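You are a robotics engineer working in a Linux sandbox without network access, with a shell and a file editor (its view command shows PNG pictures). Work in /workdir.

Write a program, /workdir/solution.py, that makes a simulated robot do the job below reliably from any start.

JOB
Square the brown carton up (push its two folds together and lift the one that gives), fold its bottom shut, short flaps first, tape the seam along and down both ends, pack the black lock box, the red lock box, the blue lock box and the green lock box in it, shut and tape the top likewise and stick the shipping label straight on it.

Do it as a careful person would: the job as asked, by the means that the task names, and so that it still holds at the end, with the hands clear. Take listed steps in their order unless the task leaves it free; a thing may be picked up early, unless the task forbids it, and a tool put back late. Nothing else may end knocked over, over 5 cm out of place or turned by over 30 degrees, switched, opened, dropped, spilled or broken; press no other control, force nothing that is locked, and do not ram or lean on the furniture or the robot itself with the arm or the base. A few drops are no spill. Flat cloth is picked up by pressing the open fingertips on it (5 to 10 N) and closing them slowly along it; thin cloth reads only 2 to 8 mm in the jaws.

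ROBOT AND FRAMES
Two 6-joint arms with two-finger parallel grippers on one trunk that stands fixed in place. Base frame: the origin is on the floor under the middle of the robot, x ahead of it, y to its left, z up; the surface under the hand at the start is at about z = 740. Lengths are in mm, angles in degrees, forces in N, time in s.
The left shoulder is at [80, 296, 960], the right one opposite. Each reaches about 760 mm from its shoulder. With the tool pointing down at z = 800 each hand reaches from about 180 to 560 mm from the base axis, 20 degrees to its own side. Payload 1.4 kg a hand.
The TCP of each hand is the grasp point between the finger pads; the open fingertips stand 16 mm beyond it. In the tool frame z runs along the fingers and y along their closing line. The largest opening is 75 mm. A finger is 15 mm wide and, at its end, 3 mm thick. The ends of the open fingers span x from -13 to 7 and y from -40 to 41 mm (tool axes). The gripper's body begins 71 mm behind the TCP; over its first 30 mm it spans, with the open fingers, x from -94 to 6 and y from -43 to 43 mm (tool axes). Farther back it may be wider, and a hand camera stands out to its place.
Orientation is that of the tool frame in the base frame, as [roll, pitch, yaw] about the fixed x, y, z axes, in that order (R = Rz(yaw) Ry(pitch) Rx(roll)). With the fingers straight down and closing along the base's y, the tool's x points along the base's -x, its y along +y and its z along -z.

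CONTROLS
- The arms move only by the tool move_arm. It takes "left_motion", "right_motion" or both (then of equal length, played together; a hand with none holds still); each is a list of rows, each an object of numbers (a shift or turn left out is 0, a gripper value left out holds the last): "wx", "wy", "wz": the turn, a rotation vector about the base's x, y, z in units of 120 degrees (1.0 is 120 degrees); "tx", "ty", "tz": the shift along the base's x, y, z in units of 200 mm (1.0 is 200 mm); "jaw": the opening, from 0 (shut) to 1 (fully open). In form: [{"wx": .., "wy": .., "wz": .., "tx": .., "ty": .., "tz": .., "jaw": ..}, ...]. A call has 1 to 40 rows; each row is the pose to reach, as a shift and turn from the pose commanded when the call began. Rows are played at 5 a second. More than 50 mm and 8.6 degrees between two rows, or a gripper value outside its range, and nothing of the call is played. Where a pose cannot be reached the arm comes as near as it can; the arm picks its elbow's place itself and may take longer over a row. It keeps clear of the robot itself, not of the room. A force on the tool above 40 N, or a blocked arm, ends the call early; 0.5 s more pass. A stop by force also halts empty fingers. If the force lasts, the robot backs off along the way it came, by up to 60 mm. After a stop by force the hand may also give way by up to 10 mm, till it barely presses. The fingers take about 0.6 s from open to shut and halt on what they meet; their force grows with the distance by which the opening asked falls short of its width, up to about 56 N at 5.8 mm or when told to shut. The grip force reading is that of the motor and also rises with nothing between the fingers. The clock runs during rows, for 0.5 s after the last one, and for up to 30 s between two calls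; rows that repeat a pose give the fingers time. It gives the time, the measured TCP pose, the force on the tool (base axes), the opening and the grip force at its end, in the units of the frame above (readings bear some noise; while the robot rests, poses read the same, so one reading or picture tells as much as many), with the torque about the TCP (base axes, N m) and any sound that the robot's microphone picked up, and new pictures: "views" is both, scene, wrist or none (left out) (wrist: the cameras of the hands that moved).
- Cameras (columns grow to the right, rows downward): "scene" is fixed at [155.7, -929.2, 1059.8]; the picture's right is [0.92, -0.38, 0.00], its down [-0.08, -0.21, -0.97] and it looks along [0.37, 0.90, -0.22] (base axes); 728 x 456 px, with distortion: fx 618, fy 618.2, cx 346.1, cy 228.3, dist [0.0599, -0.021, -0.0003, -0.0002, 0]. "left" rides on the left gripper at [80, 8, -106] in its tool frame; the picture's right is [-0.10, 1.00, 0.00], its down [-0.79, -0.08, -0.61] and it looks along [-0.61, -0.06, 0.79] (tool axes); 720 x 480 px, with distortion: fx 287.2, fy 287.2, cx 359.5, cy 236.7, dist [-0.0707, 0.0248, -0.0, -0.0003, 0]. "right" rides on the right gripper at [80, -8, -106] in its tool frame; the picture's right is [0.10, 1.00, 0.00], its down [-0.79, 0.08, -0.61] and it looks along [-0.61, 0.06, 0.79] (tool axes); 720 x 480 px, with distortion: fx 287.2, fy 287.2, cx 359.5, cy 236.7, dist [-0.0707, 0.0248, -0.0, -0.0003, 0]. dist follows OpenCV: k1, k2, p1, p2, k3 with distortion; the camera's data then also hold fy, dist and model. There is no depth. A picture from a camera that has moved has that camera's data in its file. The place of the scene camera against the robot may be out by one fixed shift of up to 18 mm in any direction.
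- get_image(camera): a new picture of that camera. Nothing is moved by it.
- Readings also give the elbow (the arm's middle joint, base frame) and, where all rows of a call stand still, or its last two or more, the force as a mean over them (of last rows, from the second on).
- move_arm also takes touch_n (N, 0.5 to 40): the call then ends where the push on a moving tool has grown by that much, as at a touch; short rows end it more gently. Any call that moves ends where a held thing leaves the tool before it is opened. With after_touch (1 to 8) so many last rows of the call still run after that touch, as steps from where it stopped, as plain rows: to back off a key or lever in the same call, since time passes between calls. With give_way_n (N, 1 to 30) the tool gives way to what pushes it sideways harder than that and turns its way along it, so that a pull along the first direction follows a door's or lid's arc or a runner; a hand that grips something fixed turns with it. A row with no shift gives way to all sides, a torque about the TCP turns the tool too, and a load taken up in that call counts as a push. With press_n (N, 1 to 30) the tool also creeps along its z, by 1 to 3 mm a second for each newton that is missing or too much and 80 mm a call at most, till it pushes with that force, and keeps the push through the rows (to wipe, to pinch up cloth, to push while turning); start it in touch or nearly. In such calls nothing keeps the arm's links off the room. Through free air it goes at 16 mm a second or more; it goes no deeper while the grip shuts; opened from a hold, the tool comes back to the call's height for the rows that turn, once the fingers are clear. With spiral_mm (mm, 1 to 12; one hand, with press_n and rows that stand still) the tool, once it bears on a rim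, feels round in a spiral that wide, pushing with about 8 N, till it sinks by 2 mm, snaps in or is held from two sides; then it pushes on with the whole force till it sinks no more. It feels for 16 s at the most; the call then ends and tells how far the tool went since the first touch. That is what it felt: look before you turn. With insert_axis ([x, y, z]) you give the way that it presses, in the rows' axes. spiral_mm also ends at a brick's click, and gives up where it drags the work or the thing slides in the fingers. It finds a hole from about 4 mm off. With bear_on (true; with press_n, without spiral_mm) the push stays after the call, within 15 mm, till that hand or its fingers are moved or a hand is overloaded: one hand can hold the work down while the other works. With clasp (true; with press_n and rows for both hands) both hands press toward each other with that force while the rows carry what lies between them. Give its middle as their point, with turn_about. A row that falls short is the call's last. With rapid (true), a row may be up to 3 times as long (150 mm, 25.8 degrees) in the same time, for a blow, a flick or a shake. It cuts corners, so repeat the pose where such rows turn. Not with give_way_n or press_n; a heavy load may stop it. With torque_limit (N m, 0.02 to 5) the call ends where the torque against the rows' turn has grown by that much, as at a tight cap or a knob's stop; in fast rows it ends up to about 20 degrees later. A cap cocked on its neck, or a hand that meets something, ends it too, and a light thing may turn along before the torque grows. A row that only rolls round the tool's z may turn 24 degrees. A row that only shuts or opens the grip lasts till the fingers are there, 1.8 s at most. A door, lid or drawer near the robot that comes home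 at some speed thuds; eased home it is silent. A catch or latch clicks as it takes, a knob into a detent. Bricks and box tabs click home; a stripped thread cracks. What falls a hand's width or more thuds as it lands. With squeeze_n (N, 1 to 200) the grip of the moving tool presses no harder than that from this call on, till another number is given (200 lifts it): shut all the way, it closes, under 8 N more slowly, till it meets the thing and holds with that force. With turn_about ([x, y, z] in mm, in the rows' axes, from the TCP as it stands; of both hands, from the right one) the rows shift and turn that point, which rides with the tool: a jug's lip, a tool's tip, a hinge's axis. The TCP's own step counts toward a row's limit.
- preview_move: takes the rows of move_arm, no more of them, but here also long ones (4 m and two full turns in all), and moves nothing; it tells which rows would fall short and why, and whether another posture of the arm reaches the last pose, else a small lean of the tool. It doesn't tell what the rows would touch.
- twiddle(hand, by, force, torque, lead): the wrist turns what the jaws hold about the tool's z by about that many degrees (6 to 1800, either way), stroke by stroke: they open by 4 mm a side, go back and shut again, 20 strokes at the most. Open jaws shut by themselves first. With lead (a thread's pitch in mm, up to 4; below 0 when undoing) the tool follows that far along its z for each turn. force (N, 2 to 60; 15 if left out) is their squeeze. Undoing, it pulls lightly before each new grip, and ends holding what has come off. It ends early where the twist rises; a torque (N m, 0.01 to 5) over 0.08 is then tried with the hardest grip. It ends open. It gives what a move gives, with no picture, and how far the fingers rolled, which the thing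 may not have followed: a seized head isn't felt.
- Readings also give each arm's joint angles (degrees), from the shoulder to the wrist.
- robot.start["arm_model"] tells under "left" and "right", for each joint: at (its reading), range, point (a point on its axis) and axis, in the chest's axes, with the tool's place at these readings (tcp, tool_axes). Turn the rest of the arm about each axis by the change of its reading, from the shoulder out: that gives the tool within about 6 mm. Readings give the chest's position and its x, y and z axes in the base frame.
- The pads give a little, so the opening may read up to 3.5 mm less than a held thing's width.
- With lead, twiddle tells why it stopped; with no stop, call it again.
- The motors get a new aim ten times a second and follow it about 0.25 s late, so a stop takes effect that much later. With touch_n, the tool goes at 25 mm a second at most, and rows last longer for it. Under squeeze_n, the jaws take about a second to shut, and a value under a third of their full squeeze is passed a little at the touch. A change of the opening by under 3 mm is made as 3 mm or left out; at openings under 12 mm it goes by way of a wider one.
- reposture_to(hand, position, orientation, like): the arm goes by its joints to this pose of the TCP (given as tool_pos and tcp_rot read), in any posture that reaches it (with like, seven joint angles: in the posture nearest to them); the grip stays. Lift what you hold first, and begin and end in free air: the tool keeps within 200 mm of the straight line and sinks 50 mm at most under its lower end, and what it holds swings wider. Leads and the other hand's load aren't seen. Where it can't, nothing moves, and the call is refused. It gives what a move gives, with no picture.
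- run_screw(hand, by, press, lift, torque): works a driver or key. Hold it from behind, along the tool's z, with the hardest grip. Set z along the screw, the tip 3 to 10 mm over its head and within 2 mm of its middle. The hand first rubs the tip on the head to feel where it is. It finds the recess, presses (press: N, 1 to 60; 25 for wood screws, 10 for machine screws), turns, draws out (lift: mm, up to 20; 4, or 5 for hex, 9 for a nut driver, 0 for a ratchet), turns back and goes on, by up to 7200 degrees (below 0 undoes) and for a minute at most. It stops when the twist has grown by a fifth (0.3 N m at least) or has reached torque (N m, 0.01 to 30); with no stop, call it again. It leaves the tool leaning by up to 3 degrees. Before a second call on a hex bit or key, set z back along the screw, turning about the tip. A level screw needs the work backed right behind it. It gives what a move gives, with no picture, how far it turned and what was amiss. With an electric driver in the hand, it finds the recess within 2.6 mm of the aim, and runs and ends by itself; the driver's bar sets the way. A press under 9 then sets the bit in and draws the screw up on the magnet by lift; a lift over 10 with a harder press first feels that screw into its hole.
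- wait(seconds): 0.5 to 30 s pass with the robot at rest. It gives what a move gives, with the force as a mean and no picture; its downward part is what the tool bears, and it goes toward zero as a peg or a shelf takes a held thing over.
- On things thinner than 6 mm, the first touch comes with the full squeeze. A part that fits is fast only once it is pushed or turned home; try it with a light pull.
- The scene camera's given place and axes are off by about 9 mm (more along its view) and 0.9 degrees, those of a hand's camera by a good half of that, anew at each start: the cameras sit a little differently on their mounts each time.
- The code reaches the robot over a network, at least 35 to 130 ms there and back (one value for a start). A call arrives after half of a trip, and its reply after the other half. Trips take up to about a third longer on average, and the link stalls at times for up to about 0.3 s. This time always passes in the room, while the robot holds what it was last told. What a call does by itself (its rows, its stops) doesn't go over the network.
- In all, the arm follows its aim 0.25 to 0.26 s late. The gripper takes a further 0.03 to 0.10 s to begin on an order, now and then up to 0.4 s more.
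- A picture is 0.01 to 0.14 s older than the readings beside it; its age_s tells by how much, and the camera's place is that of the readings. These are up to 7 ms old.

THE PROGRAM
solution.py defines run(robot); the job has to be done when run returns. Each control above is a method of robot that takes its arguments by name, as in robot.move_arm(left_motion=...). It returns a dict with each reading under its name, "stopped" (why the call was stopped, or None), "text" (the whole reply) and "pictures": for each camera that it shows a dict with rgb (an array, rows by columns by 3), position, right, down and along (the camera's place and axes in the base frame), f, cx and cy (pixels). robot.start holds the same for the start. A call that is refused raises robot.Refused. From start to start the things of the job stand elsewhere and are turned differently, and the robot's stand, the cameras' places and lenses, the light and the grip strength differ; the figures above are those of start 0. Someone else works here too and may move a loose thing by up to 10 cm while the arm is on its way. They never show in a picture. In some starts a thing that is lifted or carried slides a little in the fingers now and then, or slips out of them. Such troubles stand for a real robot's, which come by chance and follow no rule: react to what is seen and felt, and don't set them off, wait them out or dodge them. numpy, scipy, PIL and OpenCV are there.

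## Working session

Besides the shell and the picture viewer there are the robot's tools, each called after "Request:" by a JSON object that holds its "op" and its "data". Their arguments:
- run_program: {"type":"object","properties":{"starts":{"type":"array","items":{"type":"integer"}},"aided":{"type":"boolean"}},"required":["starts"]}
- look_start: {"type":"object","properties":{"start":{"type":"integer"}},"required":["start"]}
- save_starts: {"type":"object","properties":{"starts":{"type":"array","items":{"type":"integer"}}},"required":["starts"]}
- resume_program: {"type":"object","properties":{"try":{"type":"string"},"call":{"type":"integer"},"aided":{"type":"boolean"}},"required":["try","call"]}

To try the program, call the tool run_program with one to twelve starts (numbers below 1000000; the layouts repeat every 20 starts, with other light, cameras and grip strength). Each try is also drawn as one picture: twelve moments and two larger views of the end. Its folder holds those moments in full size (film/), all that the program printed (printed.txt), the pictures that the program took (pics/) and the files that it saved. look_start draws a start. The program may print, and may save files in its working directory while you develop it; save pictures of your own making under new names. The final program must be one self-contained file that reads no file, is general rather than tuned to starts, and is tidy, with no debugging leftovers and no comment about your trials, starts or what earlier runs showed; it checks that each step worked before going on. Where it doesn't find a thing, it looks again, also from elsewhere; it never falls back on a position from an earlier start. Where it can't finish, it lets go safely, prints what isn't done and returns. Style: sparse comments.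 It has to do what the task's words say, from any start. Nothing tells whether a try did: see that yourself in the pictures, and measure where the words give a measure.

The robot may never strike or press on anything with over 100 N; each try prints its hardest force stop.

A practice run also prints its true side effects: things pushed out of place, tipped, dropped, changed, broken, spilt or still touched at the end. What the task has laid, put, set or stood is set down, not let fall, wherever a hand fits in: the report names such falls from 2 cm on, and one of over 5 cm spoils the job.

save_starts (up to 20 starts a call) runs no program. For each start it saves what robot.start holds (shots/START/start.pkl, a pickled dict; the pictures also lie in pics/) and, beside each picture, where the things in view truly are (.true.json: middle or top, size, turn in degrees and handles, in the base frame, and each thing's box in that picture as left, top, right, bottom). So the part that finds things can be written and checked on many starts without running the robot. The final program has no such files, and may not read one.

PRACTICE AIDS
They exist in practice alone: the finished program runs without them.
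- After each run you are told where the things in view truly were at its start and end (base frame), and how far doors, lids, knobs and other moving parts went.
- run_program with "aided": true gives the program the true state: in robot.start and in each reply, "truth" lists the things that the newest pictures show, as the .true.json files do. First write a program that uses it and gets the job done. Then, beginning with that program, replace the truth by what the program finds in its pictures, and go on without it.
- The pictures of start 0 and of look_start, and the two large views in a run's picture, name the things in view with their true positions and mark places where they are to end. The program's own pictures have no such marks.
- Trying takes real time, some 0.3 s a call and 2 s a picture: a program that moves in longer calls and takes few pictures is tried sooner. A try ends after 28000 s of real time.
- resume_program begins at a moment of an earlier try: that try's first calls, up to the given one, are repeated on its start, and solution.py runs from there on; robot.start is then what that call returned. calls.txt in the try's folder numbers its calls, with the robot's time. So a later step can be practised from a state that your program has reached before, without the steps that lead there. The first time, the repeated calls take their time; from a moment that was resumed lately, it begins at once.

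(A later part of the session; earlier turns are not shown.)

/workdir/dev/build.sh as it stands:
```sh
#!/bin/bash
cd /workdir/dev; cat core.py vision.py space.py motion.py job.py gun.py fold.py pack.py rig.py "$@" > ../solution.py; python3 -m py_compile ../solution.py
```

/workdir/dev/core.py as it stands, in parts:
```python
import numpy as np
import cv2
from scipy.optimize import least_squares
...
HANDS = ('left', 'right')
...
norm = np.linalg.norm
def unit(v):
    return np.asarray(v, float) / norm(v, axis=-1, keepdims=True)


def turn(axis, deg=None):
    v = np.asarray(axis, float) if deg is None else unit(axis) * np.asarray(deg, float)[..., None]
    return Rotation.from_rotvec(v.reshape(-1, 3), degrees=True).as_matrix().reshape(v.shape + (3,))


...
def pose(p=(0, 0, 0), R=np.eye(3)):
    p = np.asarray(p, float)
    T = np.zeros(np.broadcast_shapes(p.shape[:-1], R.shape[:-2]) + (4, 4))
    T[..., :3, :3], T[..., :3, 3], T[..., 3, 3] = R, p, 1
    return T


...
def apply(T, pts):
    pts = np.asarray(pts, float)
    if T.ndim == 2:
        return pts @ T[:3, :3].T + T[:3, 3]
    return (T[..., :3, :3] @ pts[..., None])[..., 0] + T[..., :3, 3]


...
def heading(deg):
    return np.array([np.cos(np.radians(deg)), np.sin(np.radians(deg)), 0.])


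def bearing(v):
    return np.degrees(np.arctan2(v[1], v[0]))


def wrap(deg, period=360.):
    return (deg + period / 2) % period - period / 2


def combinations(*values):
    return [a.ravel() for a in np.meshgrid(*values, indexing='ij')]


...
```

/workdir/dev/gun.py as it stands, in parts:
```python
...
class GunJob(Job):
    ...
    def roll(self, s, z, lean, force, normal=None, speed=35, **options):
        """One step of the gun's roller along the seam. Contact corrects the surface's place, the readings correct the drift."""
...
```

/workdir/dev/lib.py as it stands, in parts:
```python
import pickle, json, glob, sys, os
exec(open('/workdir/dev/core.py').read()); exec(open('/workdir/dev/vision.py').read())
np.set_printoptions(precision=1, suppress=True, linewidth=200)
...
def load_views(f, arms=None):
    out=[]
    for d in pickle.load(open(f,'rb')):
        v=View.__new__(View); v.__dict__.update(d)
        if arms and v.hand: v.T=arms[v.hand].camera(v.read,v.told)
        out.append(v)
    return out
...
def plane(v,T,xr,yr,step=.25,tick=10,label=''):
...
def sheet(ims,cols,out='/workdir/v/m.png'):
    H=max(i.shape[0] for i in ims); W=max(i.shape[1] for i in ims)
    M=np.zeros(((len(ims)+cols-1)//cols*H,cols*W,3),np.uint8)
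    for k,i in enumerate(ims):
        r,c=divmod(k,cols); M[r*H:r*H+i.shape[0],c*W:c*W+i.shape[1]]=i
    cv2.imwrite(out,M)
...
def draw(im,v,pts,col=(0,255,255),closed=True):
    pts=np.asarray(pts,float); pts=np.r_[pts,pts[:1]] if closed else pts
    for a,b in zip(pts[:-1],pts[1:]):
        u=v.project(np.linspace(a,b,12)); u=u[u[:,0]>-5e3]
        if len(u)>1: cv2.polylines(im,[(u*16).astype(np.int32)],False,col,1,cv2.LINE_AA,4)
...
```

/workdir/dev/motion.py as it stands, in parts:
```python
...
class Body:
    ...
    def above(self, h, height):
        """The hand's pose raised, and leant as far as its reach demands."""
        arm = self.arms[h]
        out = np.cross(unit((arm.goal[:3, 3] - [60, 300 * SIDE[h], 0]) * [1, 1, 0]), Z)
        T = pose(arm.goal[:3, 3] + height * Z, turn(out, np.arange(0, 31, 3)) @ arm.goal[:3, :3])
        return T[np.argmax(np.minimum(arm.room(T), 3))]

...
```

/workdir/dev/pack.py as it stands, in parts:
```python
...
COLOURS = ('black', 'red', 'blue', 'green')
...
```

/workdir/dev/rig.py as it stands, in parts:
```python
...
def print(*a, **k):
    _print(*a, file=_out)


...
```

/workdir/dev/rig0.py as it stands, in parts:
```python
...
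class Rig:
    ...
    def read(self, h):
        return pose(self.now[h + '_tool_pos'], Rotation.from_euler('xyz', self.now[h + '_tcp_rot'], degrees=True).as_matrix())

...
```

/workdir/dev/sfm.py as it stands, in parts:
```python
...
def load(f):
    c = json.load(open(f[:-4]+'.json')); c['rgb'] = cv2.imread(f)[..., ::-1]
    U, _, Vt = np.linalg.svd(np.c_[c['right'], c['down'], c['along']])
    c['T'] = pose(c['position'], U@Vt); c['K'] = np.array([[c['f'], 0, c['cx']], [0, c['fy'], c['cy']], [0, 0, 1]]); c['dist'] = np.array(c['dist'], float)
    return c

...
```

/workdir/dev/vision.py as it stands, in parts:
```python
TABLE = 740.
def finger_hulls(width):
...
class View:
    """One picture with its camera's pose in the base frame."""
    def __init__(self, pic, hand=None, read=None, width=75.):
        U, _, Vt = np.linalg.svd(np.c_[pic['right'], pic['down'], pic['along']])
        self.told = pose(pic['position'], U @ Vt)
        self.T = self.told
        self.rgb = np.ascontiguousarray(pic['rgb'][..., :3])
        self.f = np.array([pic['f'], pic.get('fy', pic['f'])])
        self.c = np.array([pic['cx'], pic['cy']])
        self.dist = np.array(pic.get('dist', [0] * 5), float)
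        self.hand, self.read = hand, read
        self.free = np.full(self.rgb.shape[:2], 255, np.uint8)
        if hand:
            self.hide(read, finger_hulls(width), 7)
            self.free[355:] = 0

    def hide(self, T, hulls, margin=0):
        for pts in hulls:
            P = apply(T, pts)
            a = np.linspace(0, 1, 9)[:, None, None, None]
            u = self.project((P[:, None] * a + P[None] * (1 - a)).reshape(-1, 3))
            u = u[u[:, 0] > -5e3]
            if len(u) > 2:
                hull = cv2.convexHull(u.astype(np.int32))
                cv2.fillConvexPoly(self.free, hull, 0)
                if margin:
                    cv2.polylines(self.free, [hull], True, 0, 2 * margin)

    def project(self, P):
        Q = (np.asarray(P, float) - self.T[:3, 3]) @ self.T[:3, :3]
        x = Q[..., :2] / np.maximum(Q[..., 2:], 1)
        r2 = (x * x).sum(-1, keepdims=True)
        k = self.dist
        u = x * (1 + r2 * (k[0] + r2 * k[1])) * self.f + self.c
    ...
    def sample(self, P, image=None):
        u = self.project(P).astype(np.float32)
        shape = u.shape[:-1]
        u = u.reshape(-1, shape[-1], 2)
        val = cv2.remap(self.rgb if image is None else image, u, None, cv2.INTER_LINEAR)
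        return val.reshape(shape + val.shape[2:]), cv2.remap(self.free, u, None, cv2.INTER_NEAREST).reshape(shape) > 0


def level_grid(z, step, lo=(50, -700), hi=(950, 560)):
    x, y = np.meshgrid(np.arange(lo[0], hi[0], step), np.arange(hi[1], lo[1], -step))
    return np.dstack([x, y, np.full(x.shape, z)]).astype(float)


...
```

View /workdir/v/m.png

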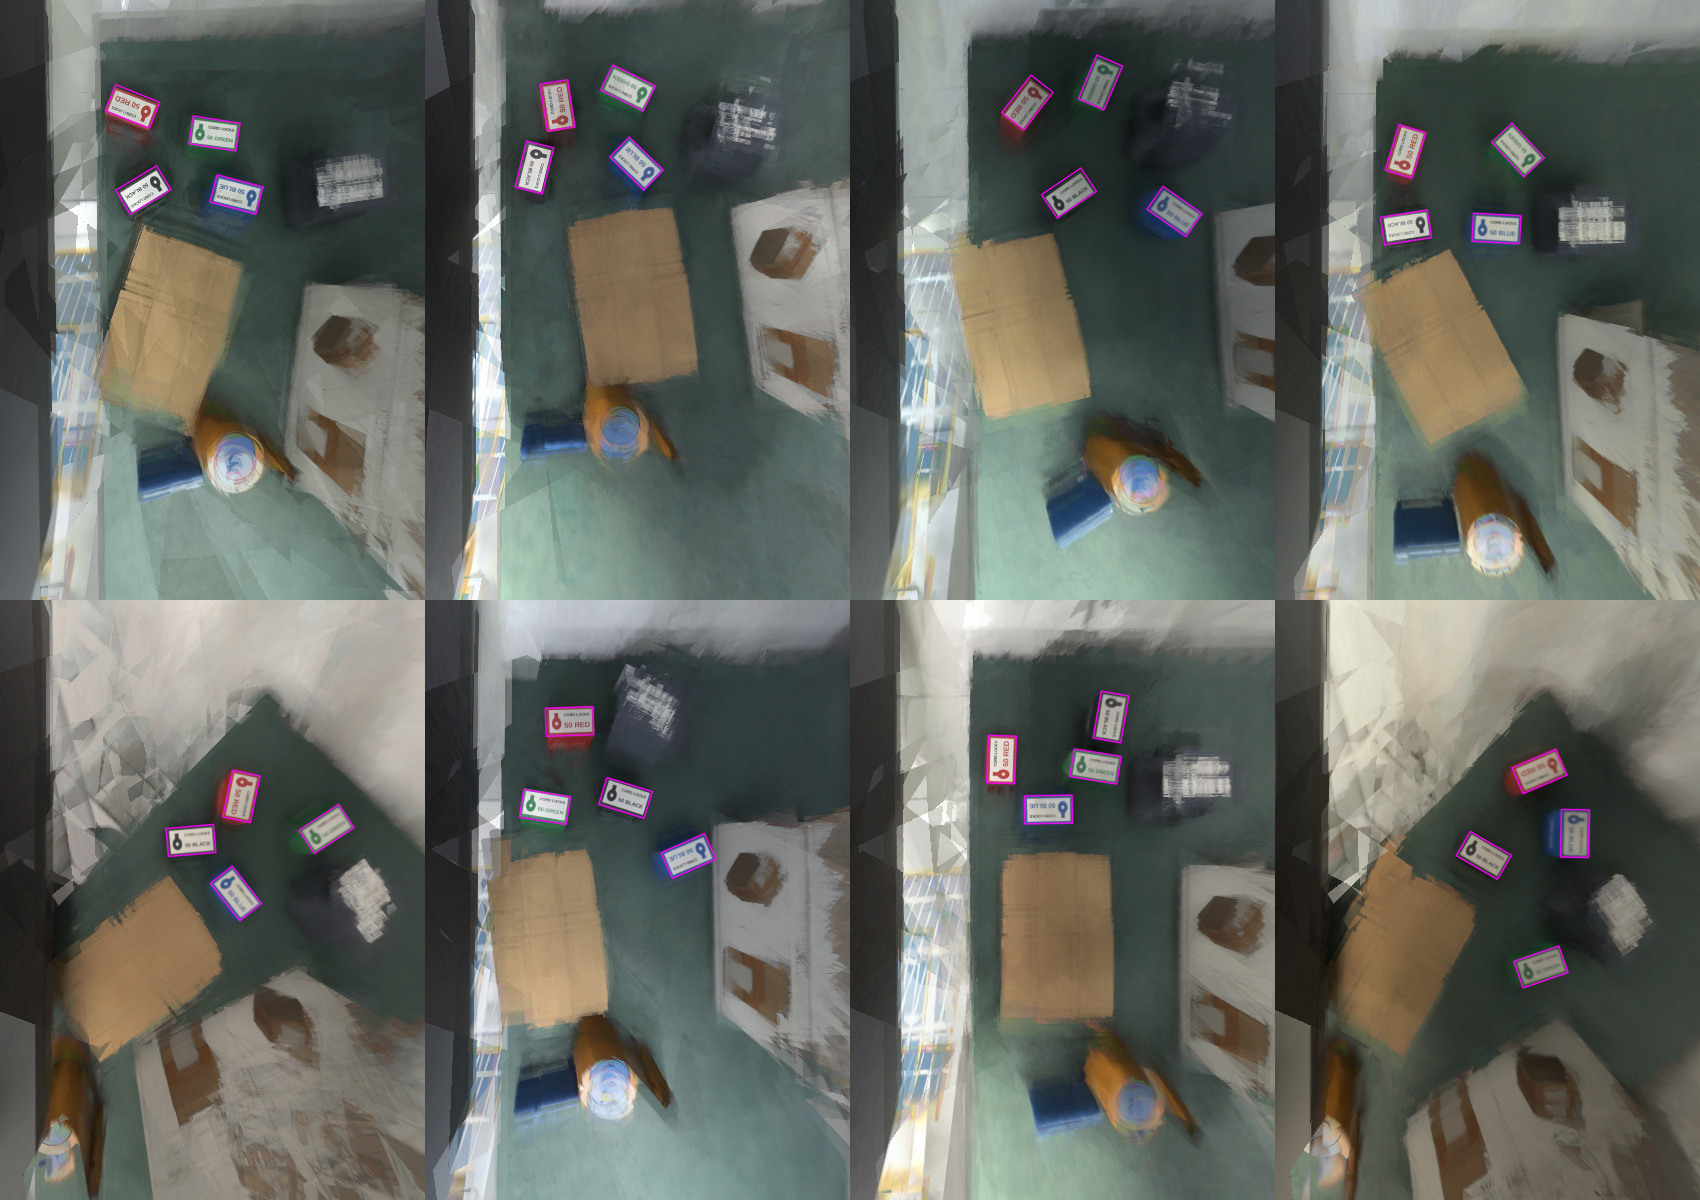

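```bash
cd /workdir; cat > /tmp/a.py <<'E'
exec(open('/workdir/dev/lib.py').read())
np.set_printoptions(precision=2)
import collections
D=collections.defaultdict(list); rng=np.random.default_rng(0)
def F(t,z=TABLE,a=0): return pose([*t['centre'][:2],z],turn(Z,t['yaw']+a))
for run in ['062_start0']+[f'063_start{s}' for s in (1,5,8,11,16,18,19)]:
    V=load_views(f'runs/{run}/views.pkl'); S=pickle.load(open(f'runs/{run}/seen.pkl','rb'))
    pts={'card':apply(F(S['brown carton'],749,90),np.c_[rng.uniform(-100,100,50),rng.uniform(-240,90,50),np.zeros(50)])}
    for c in COLOURS:
        B=F(S[c+' lock box'],776)
        pts[c]=apply(B,[[x,y,0] for x in np.linspace(-40,40,9) for y in (-26,26)])
    pts['white']=apply(B,[[x,y,0] for x in np.linspace(-30,30,9) for y in (-20,20)])
    pts['table']=apply(F(S['brown carton'],740,90),np.c_[rng.uniform(135,150,20),rng.uniform(-150,50,20),np.zeros(20)])
    if 'blue tape gun' in S:
        G=F(S['blue tape gun']); a=np.arange(0,6.2,.3)
        pts['orange']=apply(G,np.c_[35+46*np.cos(a),7+46*np.sin(a),0*a+54]); pts['handle']=apply(G,[[x,-19,46] for x in range(-140,-40,10)])
    fin={h:[] for h in HANDS}
    for v in V:
        f=np.log(np.median(v.rgb[400:440,250:470].reshape(-1,3),0)+4.); f=np.log(v.rgb[400:440,250:470].reshape(-1,3).mean(0)+4.); fin[v.hand].append([f[0]-f[1],f[2]-f[1],f[1]])
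    print(run,*[f'{np.median(fin[h],0)} sd {np.std(fin[h],0)}' for h in HANDS])
    for v in V:
        f=np.median(fin[v.hand],0)*[1,1,0]
        for n,P in pts.items():
            if norm(P.mean(0)-v.T[:3,3])>450: continue
            c,m=v.sample(P[None]); c=np.log(c[m]+4.)
            if len(c)>5: D[n].append(np.median(np.c_[c[:,0]-c[:,1],c[:,2]-c[:,1],c.max(1)],0)-f)
for n,d in D.items():
    d=np.array(d); print(n,len(d),*[np.percentile(d[:,k],[3,15,50,85,97]) for k in range(3)])
V=load_views(f'runs/063_start16/views.pkl'); S=pickle.load(open(f'runs/063_start16/seen.pkl','rb'))
ims=[]
for n,z,xr,yr,st in (('green lock box',776,(-60,60),(-40,40),.25),('shipping label',815,(-80,80),(-80,110),.4),('blue tape gun',794,(-170,170),(-80,80),.5)):
    T=F(S[n],z); ok=[v for v in V if v.sample(apply(T,[[x*.8,y*.8,0] for x in xr for y in yr])[None])[1].all()]
    v=min(ok,key=lambda v:norm(v.T[:3,3]-T[:3,3])**2/(v.T[2,3]-z)); ims.append(plane(v,T,xr,yr,st))
T=F(S['brown carton'],749,90); M,G=None,None
x,y=np.meshgrid(np.arange(-140,140,.8),np.arange(130,-280,-.8)); P=apply(T,np.dstack([x,y,0*x]))
v=max(V,key=lambda v:v.sample(P[::10,::10])[1].mean()); ims.append(plane(v,T,(-140,140),(-280,130),.8,20))
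sheet(ims,2)
E
python3 /tmp/a.py
```

```text
062_start0 [-0.05  0.02  3.69] sd [0.   0.02 0.19] [-0.04 -0.02  3.78] sd [0.01 0.01 0.23]
063_start1 [-0.    0.01  3.98] sd [0.01 0.01 0.28] [-0.05  0.03  4.  ] sd [0.01 0.01 0.2 ]
063_start5 [-0.06  0.02  3.99] sd [0.   0.01 0.32] [-0.05  0.05  4.05] sd [0.01 0.01 0.16]
063_start8 [-0.03 -0.04  4.  ] sd [0.   0.02 0.13] [-0.04  0.03  3.76] sd [0.01 0.01 0.18]
063_start11 [-0.   -0.    4.09] sd [0.   0.01 0.11] [ 0.04 -0.01  4.15] sd [0.   0.02 0.08]
063_start16 [-0.04  0.08  3.99] sd [0.   0.01 0.23] [-0.02  0.06  4.2 ] sd [0.01 0.01 0.16]
063_start18 [ 0.   -0.01  4.09] sd [0.01 0.01 0.32] [ 0.   -0.03  4.02] sd [0.01 0.01 0.18]
063_start19 [ 0.05 -0.07  4.01] sd [0.01 0.01 0.15] [ 0.   -0.07  3.74] sd [0.01 0.02 0.23]
black 103 [-0.07 -0.04 -0.02  0.    0.02] [-0.05 -0.04 -0.01  0.02  0.06] [3.69 3.97 4.2  4.56 5.07]
red 81 [-0.03  0.49  0.71  0.91  1.11] [-0.09 -0.08 -0.07 -0.04  0.  ] [4.23 4.68 4.9  5.11 5.35]
blue 105 [-0.5  -0.42 -0.31 -0.22 -0.17] [0.25 0.31 0.4  0.46 0.51] [4.49 4.66 4.9  5.05 5.15]
green 70 [-0.81 -0.53 -0.45 -0.32 -0.22] [-0.45 -0.36 -0.3  -0.22 -0.18] [4.32 4.45 4.74 4.91 5.01]
white 69 [-0.05 -0.01  0.    0.02  0.02] [-0.11 -0.07 -0.05 -0.04 -0.02] [4.88 4.99 5.27 5.42 5.52]
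card 115 [0.19 0.19 0.2  0.21 0.22] [-0.34 -0.33 -0.32 -0.28 -0.28] [4.71 4.8  4.98 5.13 5.26]
table 88 [-0.22 -0.21 -0.18 -0.15 -0.12] [-0.12 -0.11 -0.09 -0.06 -0.06] [3.87 4.04 4.26 4.42 4.59]
orange 23 [0.16 0.24 0.34 0.37 0.39] [-0.75 -0.68 -0.46 -0.28 -0.21] [4.97 5.09 5.22 5.45 5.51]
handle 10 [-0.3  -0.26 -0.23 -0.17 -0.17] [0.17 0.19 0.22 0.26 0.29] [5.27 5.3  5.35 5.45 5.49]
```

View /workdir/v/m.png

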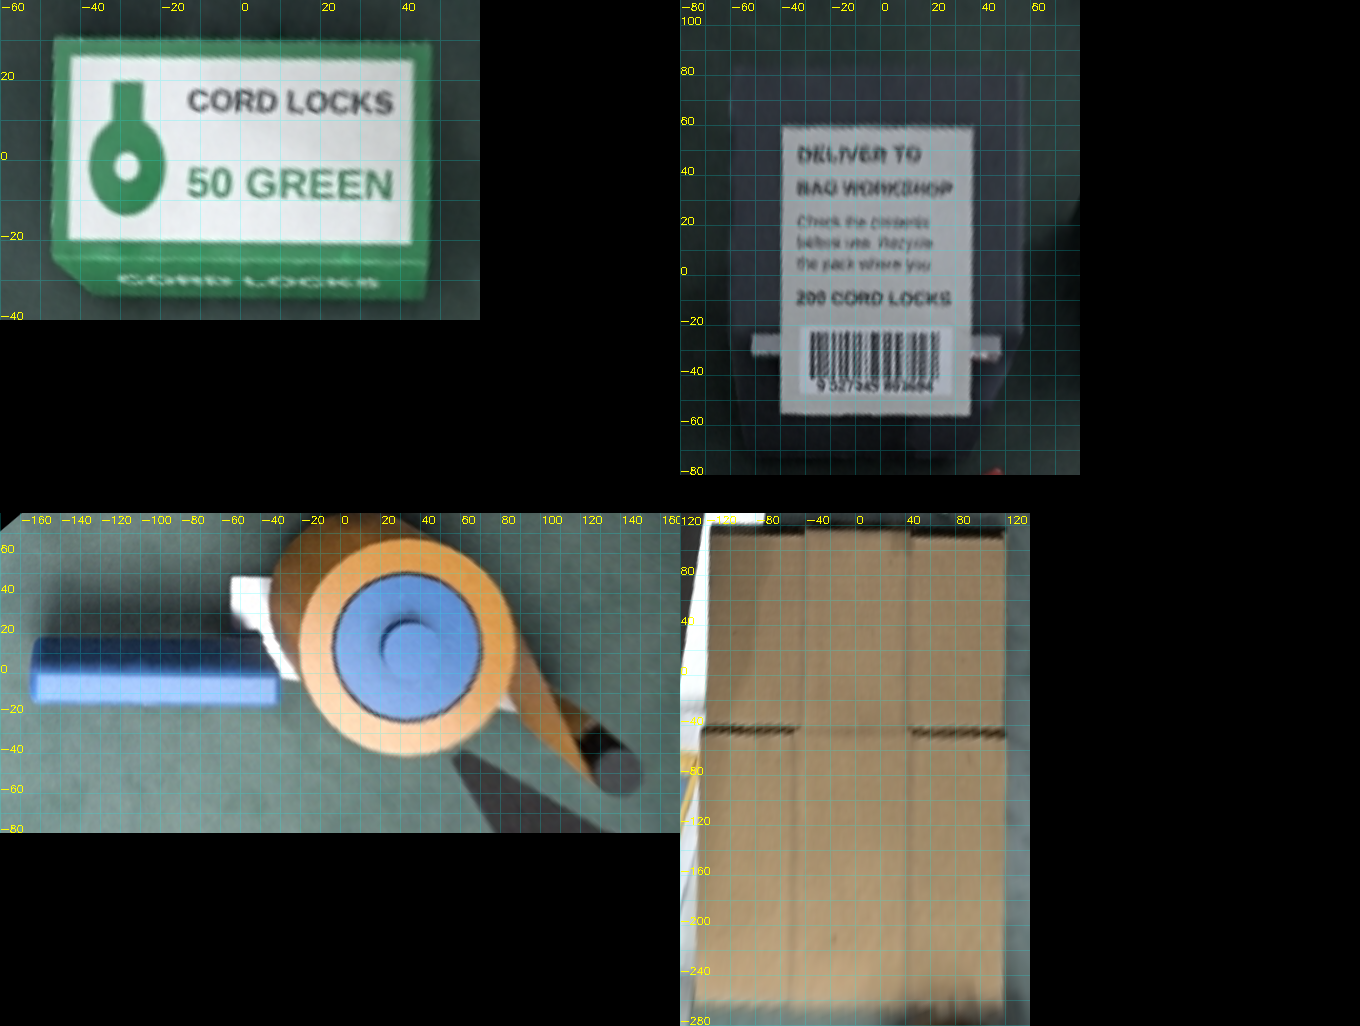

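```bash
cd /workdir/dev; python3 - <<'E'
s=open('vision.py').read()
s=s.replace("""        self.free = np.full(self.rgb.shape[:2], 255, np.uint8)
        if hand:
            self.hide(read, finger_hulls(width), 7)
            self.free[355:] = 0
""","""        self.free = np.full(self.rgb.shape[:2], 255, np.uint8)
        if hand:
            self.hide(read, finger_hulls(width), 7)
            self.free[355:] = 0

    @cached_property
    def tone(self):
        \"\"\"Log red and log blue against green, with the grey gripper as the neutral, and log brightness.\"\"\"
        c = np.log(cv2.GaussianBlur(self.rgb.astype(np.float32), (0, 0), .7) + 4)
        cast = np.log(self.rgb[400:440, 250:470].mean((0, 1), dtype=np.float32) + 4)
        c -= cast - cast[1]
        return np.dstack([c[..., 0] - c[..., 1], c[..., 2] - c[..., 1], c.mean(2)])

    def sight(self, P):
        \"\"\"From the camera to these points, and a pixel's size there.\"\"\"
        d = P - self.T[:3, 3]
        return d, norm(d, axis=-1) / self.f[0]

    def hide_balls(self, P, r):
        for u, size in zip(self.project(P), r / self.sight(P)[1]):
            cv2.circle(self.free, tuple(u.astype(int).tolist()), int(1.2 * size + 2), 0, -1)
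""")
open('vision.py','w').write(s)
s=open('core.py').read()
s=s.replace("import numpy as np\n","from functools import cached_property\n\nimport numpy as np\n",1)
open('core.py','w').write(s)
E
cat > sight.py <<'E'


class Plan(View):
    """What most pictures show on one level, as seen from straight above."""

    def __init__(self, views, z, step=2.):
        self.grid, self.step = level_grid(z, step, (-80, -800), (900, 520)), step
        tones, seen = zip(*[v.sample(self.grid, v.tone) for v in views])
        steep = np.array([np.where(m, (v.T[2, 3] - z) / norm(self.grid - v.T[:3, 3], axis=-1) ** 2, 0) for v, m in zip(views, seen)], np.float32)
        best = np.argsort(-steep, 0)[:5]
        self.tone = np.median(np.take_along_axis(np.array(tones), best[..., None], 0), 0)
        self.free = (np.take_along_axis(steep, best, 0)[2] > 0).astype(np.uint8)

    def project(self, P):
        return (P[..., :2] - self.grid[0, 0, :2]) / [self.step, -self.step]

    def sight(self, P):
        return 0 * P - 1e4 * Z, np.full(P.shape[:-1], self.step)


def ramp(x, zero, one):
    return np.clip((x - zero) / (one - zero), 0, 1)


def like_card(t):
    return ramp(t[..., 0] - t[..., 1], .18, .36) * ramp(np.abs(t[..., 0] + .62 * t[..., 1]), .2, .1)


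def like_paper(t):
    return ramp(np.hypot(t[..., 0], t[..., 1] + .05), .3, .12)


def like_tape(t):
    return ramp(t[..., 0] - t[..., 1], 0, .3)


def like_blue(t):
    return ramp(t[..., 1] - t[..., 0], .12, .32) * ramp(t[..., 1], -.02, .06)


def like_table(t):
    return ramp(t[..., 0], -.04, -.09) * ramp(t[..., 0], -.4, -.3) * ramp(t[..., 1], .06, 0)


def likeness(inner, outer, likes, face):
    like = np.choose(face % len(likes), [f(inner) for f in likes])
    return like * (inner[..., 2] > outer[..., 2]) if likes[0] is like_paper else like


def contrast(inner, outer):
    return np.sqrt(((inner - outer) ** 2) @ np.array([3, 3, 1], np.float32))


def rims(view, faces, spacing):
    """Points on the unhidden edges of convex faces: each one's face, its weights of the corners, and the way out across the line of sight."""
    count, corners = faces.shape[:2]
    edges = np.roll(faces, -1, 1) - faces
    parts = np.maximum(norm(edges, axis=-1) / spacing + .5, 1).astype(int).ravel()
    first = np.repeat(np.arange(len(parts)), parts)
    share = np.concatenate([(np.arange(n) + .5) / n for n in parts])[:, None]
    face, eye = first // corners, np.eye(count * corners)
    W = eye[first] * (1 - share) + eye[face * corners + (first + 1) % corners] * share
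    P = W @ faces.reshape(-1, 3)
    ray = view.sight(P)[0]
    out = unit(np.cross(edges.reshape(-1, 3)[first], ray))
    lean = (out * (P - faces.mean(1)[face])).sum(1)
    normals = unit(np.cross(edges[:, 0], edges[:, 1]))
    back = (P @ normals.T - (faces[:, 0] * normals).sum(1)) / (unit(ray) @ normals.T + 1e-9)
    Q = P[:, None] - back[..., None] * unit(ray)[:, None]
    within = ((Q[:, :, None] - faces) * np.cross(normals[:, None], edges)).sum(-1).min(-1) > 0
    keep = ~(within & (back > 6)).any(1) & (np.abs(lean) > 2.5)
    return face[keep], W[keep], (out * np.sign(lean)[:, None])[keep]


def search(views, shape, likes, guess, span, step, turns, count=1, apart_by=50):
    """The best places and yaws for a shape on a grid round a guess (x, y, yaw, ...)."""
    shifts = np.transpose(combinations(*[np.arange(-(s // step), s // step + 1) * step for s in np.broadcast_to(span, 2)], [0.]))
    scores = np.zeros((len(turns), len(shifts)))
    for row, angle in zip(scores, turns):
        faces = shape(guess + angle * (np.arange(len(guess)) == 2))
        for view in views:
            face, W, out = rims(view, faces, 4 * step)
            P = (W @ faces.reshape(-1, 3)).astype(np.float32)
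            for k in range(0, len(shifts) if len(P) else 0, 4000):
                (inner, a), (outer, b) = [view.sample(P + (s * .8 * step * out + shifts[k:k + 4000, None]), view.tone) for s in (-1, 1)]
                row[k:k + 4000] += (likeness(inner, outer, likes, face) * np.tanh(2 * contrast(inner, outer)) * (a & b)).mean(1)
    found = []
    for n in range(count):
        i, j = np.unravel_index(scores.argmax(), scores.shape)
        found.append(guess + np.r_[shifts[j, :2], turns[i], np.zeros(len(guess) - 3)])
        scores[:, norm(shifts - shifts[j], axis=1) < apart_by] = -1
    return found


def fit(views, shape, likes, guess, doubt, reaches, spacing=8.):
    """Draws a shape's edges onto those in the pictures. Gives its values, the share of the edge in view that was found, and that edge's length."""
    guess, doubt = np.array(guess, float), np.array(doubt, float)
    p, met = guess, np.zeros(1)
    for reach in reaches:
        faces, rows = shape(p), []
        for view in views:
            face, W, out = rims(view, faces, spacing)
            if not len(face):
                continue
            P = W @ faces.reshape(-1, 3)
            pixel = view.sight(P)[1]
            t = (reach + pixel) * np.linspace(-1, 1, 33)[:, None]
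            (deep, _), (inner, a), (outer, b) = [view.sample(P + (t + s * np.maximum(pixel, reach / 14))[..., None] * out, view.tone) for s in (-2.2, -1, 1)]
            edge = contrast(inner, outer) * likeness(deep, outer, likes, face)
            peak = np.argmax(np.sqrt(edge) * (1 - .5 * np.linspace(-1, 1, 33)[:, None] ** 2), 0)
            near = np.maximum(edge - .7 * edge[peak, np.arange(len(P))], 0) * (np.abs(t - t[peak, np.arange(len(P))]) < 1.5 * pixel + reach / 14)
            off = (near * t).sum(0) / (near.sum(0) + 1e-9)
            strength = ramp(edge[peak, np.arange(len(P))], .04, .3) * (peak % 32 > 0)
            rows.append([x[(a & b).all(0)] for x in (W, out, (P * out).sum(1) + off, strength, .4 + .6 * pixel)])
        if not rows or sum(len(r[0]) for r in rows) < 6:
            return guess, 0., 0.
        W, out, target, strength, noise = map(np.concatenate, zip(*rows))
        miss = lambda p: (W @ shape(p).reshape(-1, 3) * out).sum(1) - target
        for width in (reach / 2, reach / 3, reach / 5, reach / 8):
            r = miss(p)
            J = np.array([miss(p + d) - r for d in .01 * np.eye(len(p))]).T / .01
            w = strength / noise ** 2 / (1 + (r / (noise + width)) ** 2) ** 2 / 3
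            p = p - np.linalg.solve(J.T * w @ J + np.diag(doubt ** -2), J.T @ (w * r) + (p - guess) / doubt ** 2)
        met = ramp(strength, 0, .4) * ramp(np.abs(miss(p)) / noise, 4, 2)
    return p, met.mean(), met.sum() * spacing


def place(p, z=TABLE):
    return pose([p[0], p[1], z], turn(Z, p[2]))


def placing(T):
    return np.array([T[0, 3], T[1, 3], bearing(T[:3, 0])])


def rectangle(x0, x1, y0, y1, z=0.):
    return np.array([[x0, y0, z], [x1, y0, z], [x1, y1, z], [x0, y1, z]], float)


def circle(x, y, z, radius):
    return np.array([[x, y, z] + radius * heading(a) for a in range(0, 360, 20)])


def rigid(faces):
    return lambda p: apply(place(p), np.array(faces))


BOX_TOP = rigid([rectangle(-43, 43, -23.3, 23.3, 36)])
LABEL_TOP = rigid([rectangle(-38, 38, -57, 57, 75)])
FLAT_CARTON = rigid([rectangle(-119, 119, -38, 109, 9), rectangle(-122, 122, -261, -42, 11)])
GUN_TOP = rigid([circle(35, 7, 54, 54), circle(35, 7, 55, 36.5),
                 np.r_[np.linspace([-152, -29, 47], [-27, -29, 47], 9), np.linspace([-27, -9, 47], [-152, -9, 47], 9)]])
GUN_LIKES = (like_tape, like_blue, like_blue)
BOX_TONES = {'black': (0, 0), 'red': (.75, -.05), 'blue': (-.33, .45), 'green': (-.45, -.27)}


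def box_colour(views, B):
    """The colour of a box's border, and by how much it is nearer than the next."""
    rim = np.concatenate([np.linspace(a, b, 10) for a, b in zip(rectangle(-45.5, 45.5, -26, 26, 36), np.roll(rectangle(-45.5, 45.5, -26, 26, 36), 1, 0))])
    tones = np.concatenate([t[m] for t, m in (v.sample(apply(B, rim)[None], v.tone) for v in views)] + [np.zeros((1, 3))])
    off = {c: np.sort(norm(tones[:, :2] - t, axis=1))[len(tones) // 2] for c, t in BOX_TONES.items()}
    return min(off, key=off.get)
E
sed -i 's/core.py vision.py space.py/core.py vision.py sight.py space.py/' build.sh
sed -i "s#exec(open('/workdir/dev/vision.py').read())#exec(open('/workdir/dev/vision.py').read()); exec(open('/workdir/dev/sight.py').read())#" lib.py
cat > t_sv.py <<'E'
exec(open('/workdir/dev/lib.py').read())
import time
runs=sys.argv[1:] or ['062_start0']+[f'063_start{s}' for s in (1,5,8,11,16,18,19)]
def err(p,t,per=180,a=0): return np.r_[p[:2]-t['centre'][:2],wrap(p[2]-t['yaw']-a,per)] if t else p
for run in runs:
    V=load_views(f'/workdir/runs/{run}/views.pkl'); S=pickle.load(open(f'/workdir/runs/{run}/seen.pkl','rb'))
    t0=time.time(); o=[run]
    plan=Plan(V,776); t1=time.time()
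    for p in search([plan],BOX_TOP,[like_paper],np.array([480,80,0.]),(320,400),5,np.arange(0,180,7.5),6):
        p,q,n=fit([plan],BOX_TOP,[like_paper],p,[5,5,5],(4,3,2),5)
        c=box_colour([plan],place(p)); o.append(f"{c} {q:.2f} {err(p,S[c+' lock box']) if q>.6 else ''}")
    t2=time.time()
    print(*o,f'{t1-t0:.1f} {t2-t1:.1f}'); o=[]
    for name,z,shape,likes,g,span,step,turns,per,a in (('shipping label',815,LABEL_TOP,[like_paper],[560,80,-90.],(300,380),6,np.arange(-90,90,7.5),360,0),
            ('brown carton',750,FLAT_CARTON,[like_card],[420,-80,0.],(240,240),12,np.arange(-90,90,5),360,90),
            ('blue tape gun',792,GUN_TOP,GUN_LIKES,[350,-400,0.],(350,300),8,np.arange(-90,90,6),360,0)):
        t1=time.time(); plan=Plan(V,z)
        for p in search([plan],shape,likes,np.array(g),span,step,turns,2):
            p,q,n=fit([plan],shape,likes,p,[10,10,5],(step,step/2,3,2),6)
            o.append(f"{name[-6:]} {q:.2f} {err(p,S.get(name),per,a) if q>.5 else ''}")
        o.append(f'{time.time()-t1:.1f}s')
    print('     ',*o)
E
timeout 500 python3 t_sv.py
```

```text
062_start0 blue 1.00 [ 1.4 -0.5  1. ] black 1.00 [ 1.7 -2.7  0.8] red 1.00 [-1.3 -4.   0.9] green 1.00 [-0.4 -1.1  1.3] black 0.80 [366.8   5.6  65.1] black 0.77 [453.9  17.1  67. ] 2.3 0.4
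       label 1.00 [0.7 1.6 1.2]  label 0.65 [ -12.3 -214.1  -15.2] 1.7s carton 0.92 [ 5.4 -2.7  1.2] carton 0.40  1.5s pe gun 0.95 [ 9.7  6.9 -9.2] pe gun 0.62 [ 47.5 -18.9  70.2] 2.1s
063_start1 black 1.00 [ 1.2 -1.7 -0.1] green 1.00 [ 0.9 -1.1 -0.5] red 1.00 [ 0.8 -2.  -0.1] blue 1.00 [ 1.4 -1.2  0.1] black 0.81 [-93.2 -98.2  17.7] black 0.88 [443.2  64.8 -85.4] 1.7 0.5
       label 1.00 [ 3.  -1.5 -0.7]  label 0.74 [  43.2 -492.6  -75.8] 1.7s carton 0.93 [ 0.9 -1.7  0.7] carton 0.44  1.5s pe gun 0.91 [ 2.8  3.5 -5.2] pe gun 0.62 [ 41.2 -25.   78.8] 2.1s
063_start5 red 1.00 [-2.  -4.8  0.8] green 1.00 [-1.7 -2.1  0.6] black 1.00 [ 1.4 -3.4  1. ] blue 1.00 [ 1.5 -1.1 -0.1] black 0.65 [223.4 154.8  11.6] black 0.71 [286.7 145.5 -53.1] 1.7 0.4
       label 1.00 [-2.5 -0.4  1.1]  label 0.59 [  75.1 -534.1  -69.8] 1.6s carton 0.92 [ 3.1 -6.   0.5] carton 0.40  1.5s pe gun 0.91 [ 8.5  2.8 -6. ] pe gun 0.62 [  19.9   54.3 -103.1] 2.0s
063_start8 green 1.00 [ 1.1 -0.6  0.1] black 1.00 [ 1.5  1.2 -0.5] blue 1.00 [ 0.6 -0.2 -0.5] red 1.00 [2.  1.1 0.3] black 0.83 [322.1   8.8  78. ] black 0.72 [414.7  17.8  81.6] 1.7 0.4
       label 1.00 [ 2.  -0.8  0.2]  label 0.55 [  71.  -219.8  -45.3] 1.7s carton 0.93 [0.1 1.  0.2] carton 0.40  1.6s pe gun 0.78 [ -0.2  11.  -13. ] pe gun 0.45  2.0s
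063_start11 black 1.00 [ 0.9 -0.6 -0.1] blue 1.00 [ 1.  -0.1  0.1] red 1.00 [-0.5  0.  -0.1] green 1.00 [1.  0.5 0.6] black 0.70 [322.7 -82.2  31.2] black 0.55  1.7 0.4
       label 1.00 [ 2.9 -1.7  0.1]  label 0.68 [-416.1  172.2  133.5] 1.7s carton 0.87 [ 1.7 -1.9  0.8] carton 0.37  1.6s pe gun 0.19  pe gun 0.25  1.9s
063_start16 red 1.00 [ 2.5  1.2 -0.2] green 1.00 [ 0.6  2.6 -0.6] blue 1.00 [-0.3 -0.2 -1.1] black 1.00 [ 1.2  1.1 -0.8] black 0.82 [-271.   -36.6  -73.4] black 0.72 [-270.9   12.6  -72.7] 1.7 0.4
       label 1.00 [ 2.1  0.8 -0.5]  label 0.65 [ 156.4 -272.4  -56.6] 1.5s carton 0.90 [-0.4  2.2 -1.2] carton 0.43  1.6s pe gun 0.73 [ -3.4  13.4 -13.1] pe gun 0.48  2.0s
063_start18 blue 1.00 [ 0.6 -0.7  0.3] black 1.00 [ 0.  -0.8  0.2] green 1.00 [ 0.4 -0.6 -0.3] red 1.00 [ 0.2 -0.9  0.2] black 0.74 [ 134.2 -122.9  -16.5] black 0.57  1.6 0.4
       label 1.00 [-0.5 -0.4  0.1]  label 0.75 [-147.3  111.9  -75.4] 1.7s carton 0.92 [ 1.4 -0.7  0.2] carton 0.45  1.5s pe gun 0.98 [ 565.5 -489.5    2.7] pe gun 0.62 [ 603.9 -516.4   84.7] 2.0s
063_start19 black 1.00 [ 0.9  0.5 -0.5] red 1.00 [1.5 0.9 0. ] blue 1.00 [ 0.9 -0.6  0. ] green 1.00 [-0.6  0.5 -1.4] black 0.76 [-265.5  -69.7   67.3] black 0.84 [249.7 -74.   67.3] 1.7 0.4
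       label 1.00 [ 2.4 -1.3  0. ]  label 0.64 [-384.9  184.6    8.4] 1.7s carton 0.90 [ 0.2  2.3 -0.1] carton 0.39  1.5s pe gun 0.28  pe gun 0.29  2.0s<string>:14: RuntimeWarning: invalid value encountered in divide
```

```bash
cd /workdir/dev; cat > /tmp/a.py <<'E'
exec(open('/workdir/dev/lib.py').read())
ims=[]
for run,off in (('063_start1',[1,-1.7]),('063_start16',[-.4,2.2])):
    V=load_views(f'/workdir/runs/{run}/views.pkl'); S=pickle.load(open(f'/workdir/runs/{run}/seen.pkl','rb')); t=S['blue tape gun']
    F=place([t['centre'][0]+off[0],t['centre'][1]+off[1],t['yaw']])
    ok=[v for v in V if v.sample(apply(F,[[-150,-19,40],[-80,-19,40],[35,7,54]])[None])[1].all()]
    for v in sorted(ok,key=lambda v:norm(v.T[:3,3]-F[:3,3]))[:3]:
        u=v.project(apply(F,[[-160,-19,40],[-160,-19,0],[100,60,54],[150,-60,54],[35,70,0]])); c=(u.min(0)+u.max(0))/2
        w=View.__new__(View); w.__dict__.update(v.__dict__); k=2.; o=c-[140,100]
        im=cv2.warpAffine(v.rgb[...,::-1],np.array([[k,0,-k*o[0]],[0,k,-k*o[1]]]),(560,400),flags=cv2.INTER_CUBIC); w.f=v.f*k; w.c=(v.c-o)*k
        for P in (circle(35,7,54,54),circle(35,7,55,36.5),rectangle(-153,-24,-30,-8,47),rectangle(-153,-24,-30,-8,11),circle(148,-53.5,54,12)): draw(im,w,apply(F,P))
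        ims.append(im)
sheet(ims,3)
E
python3 /tmp/a.py
```

```text
(no output)
```

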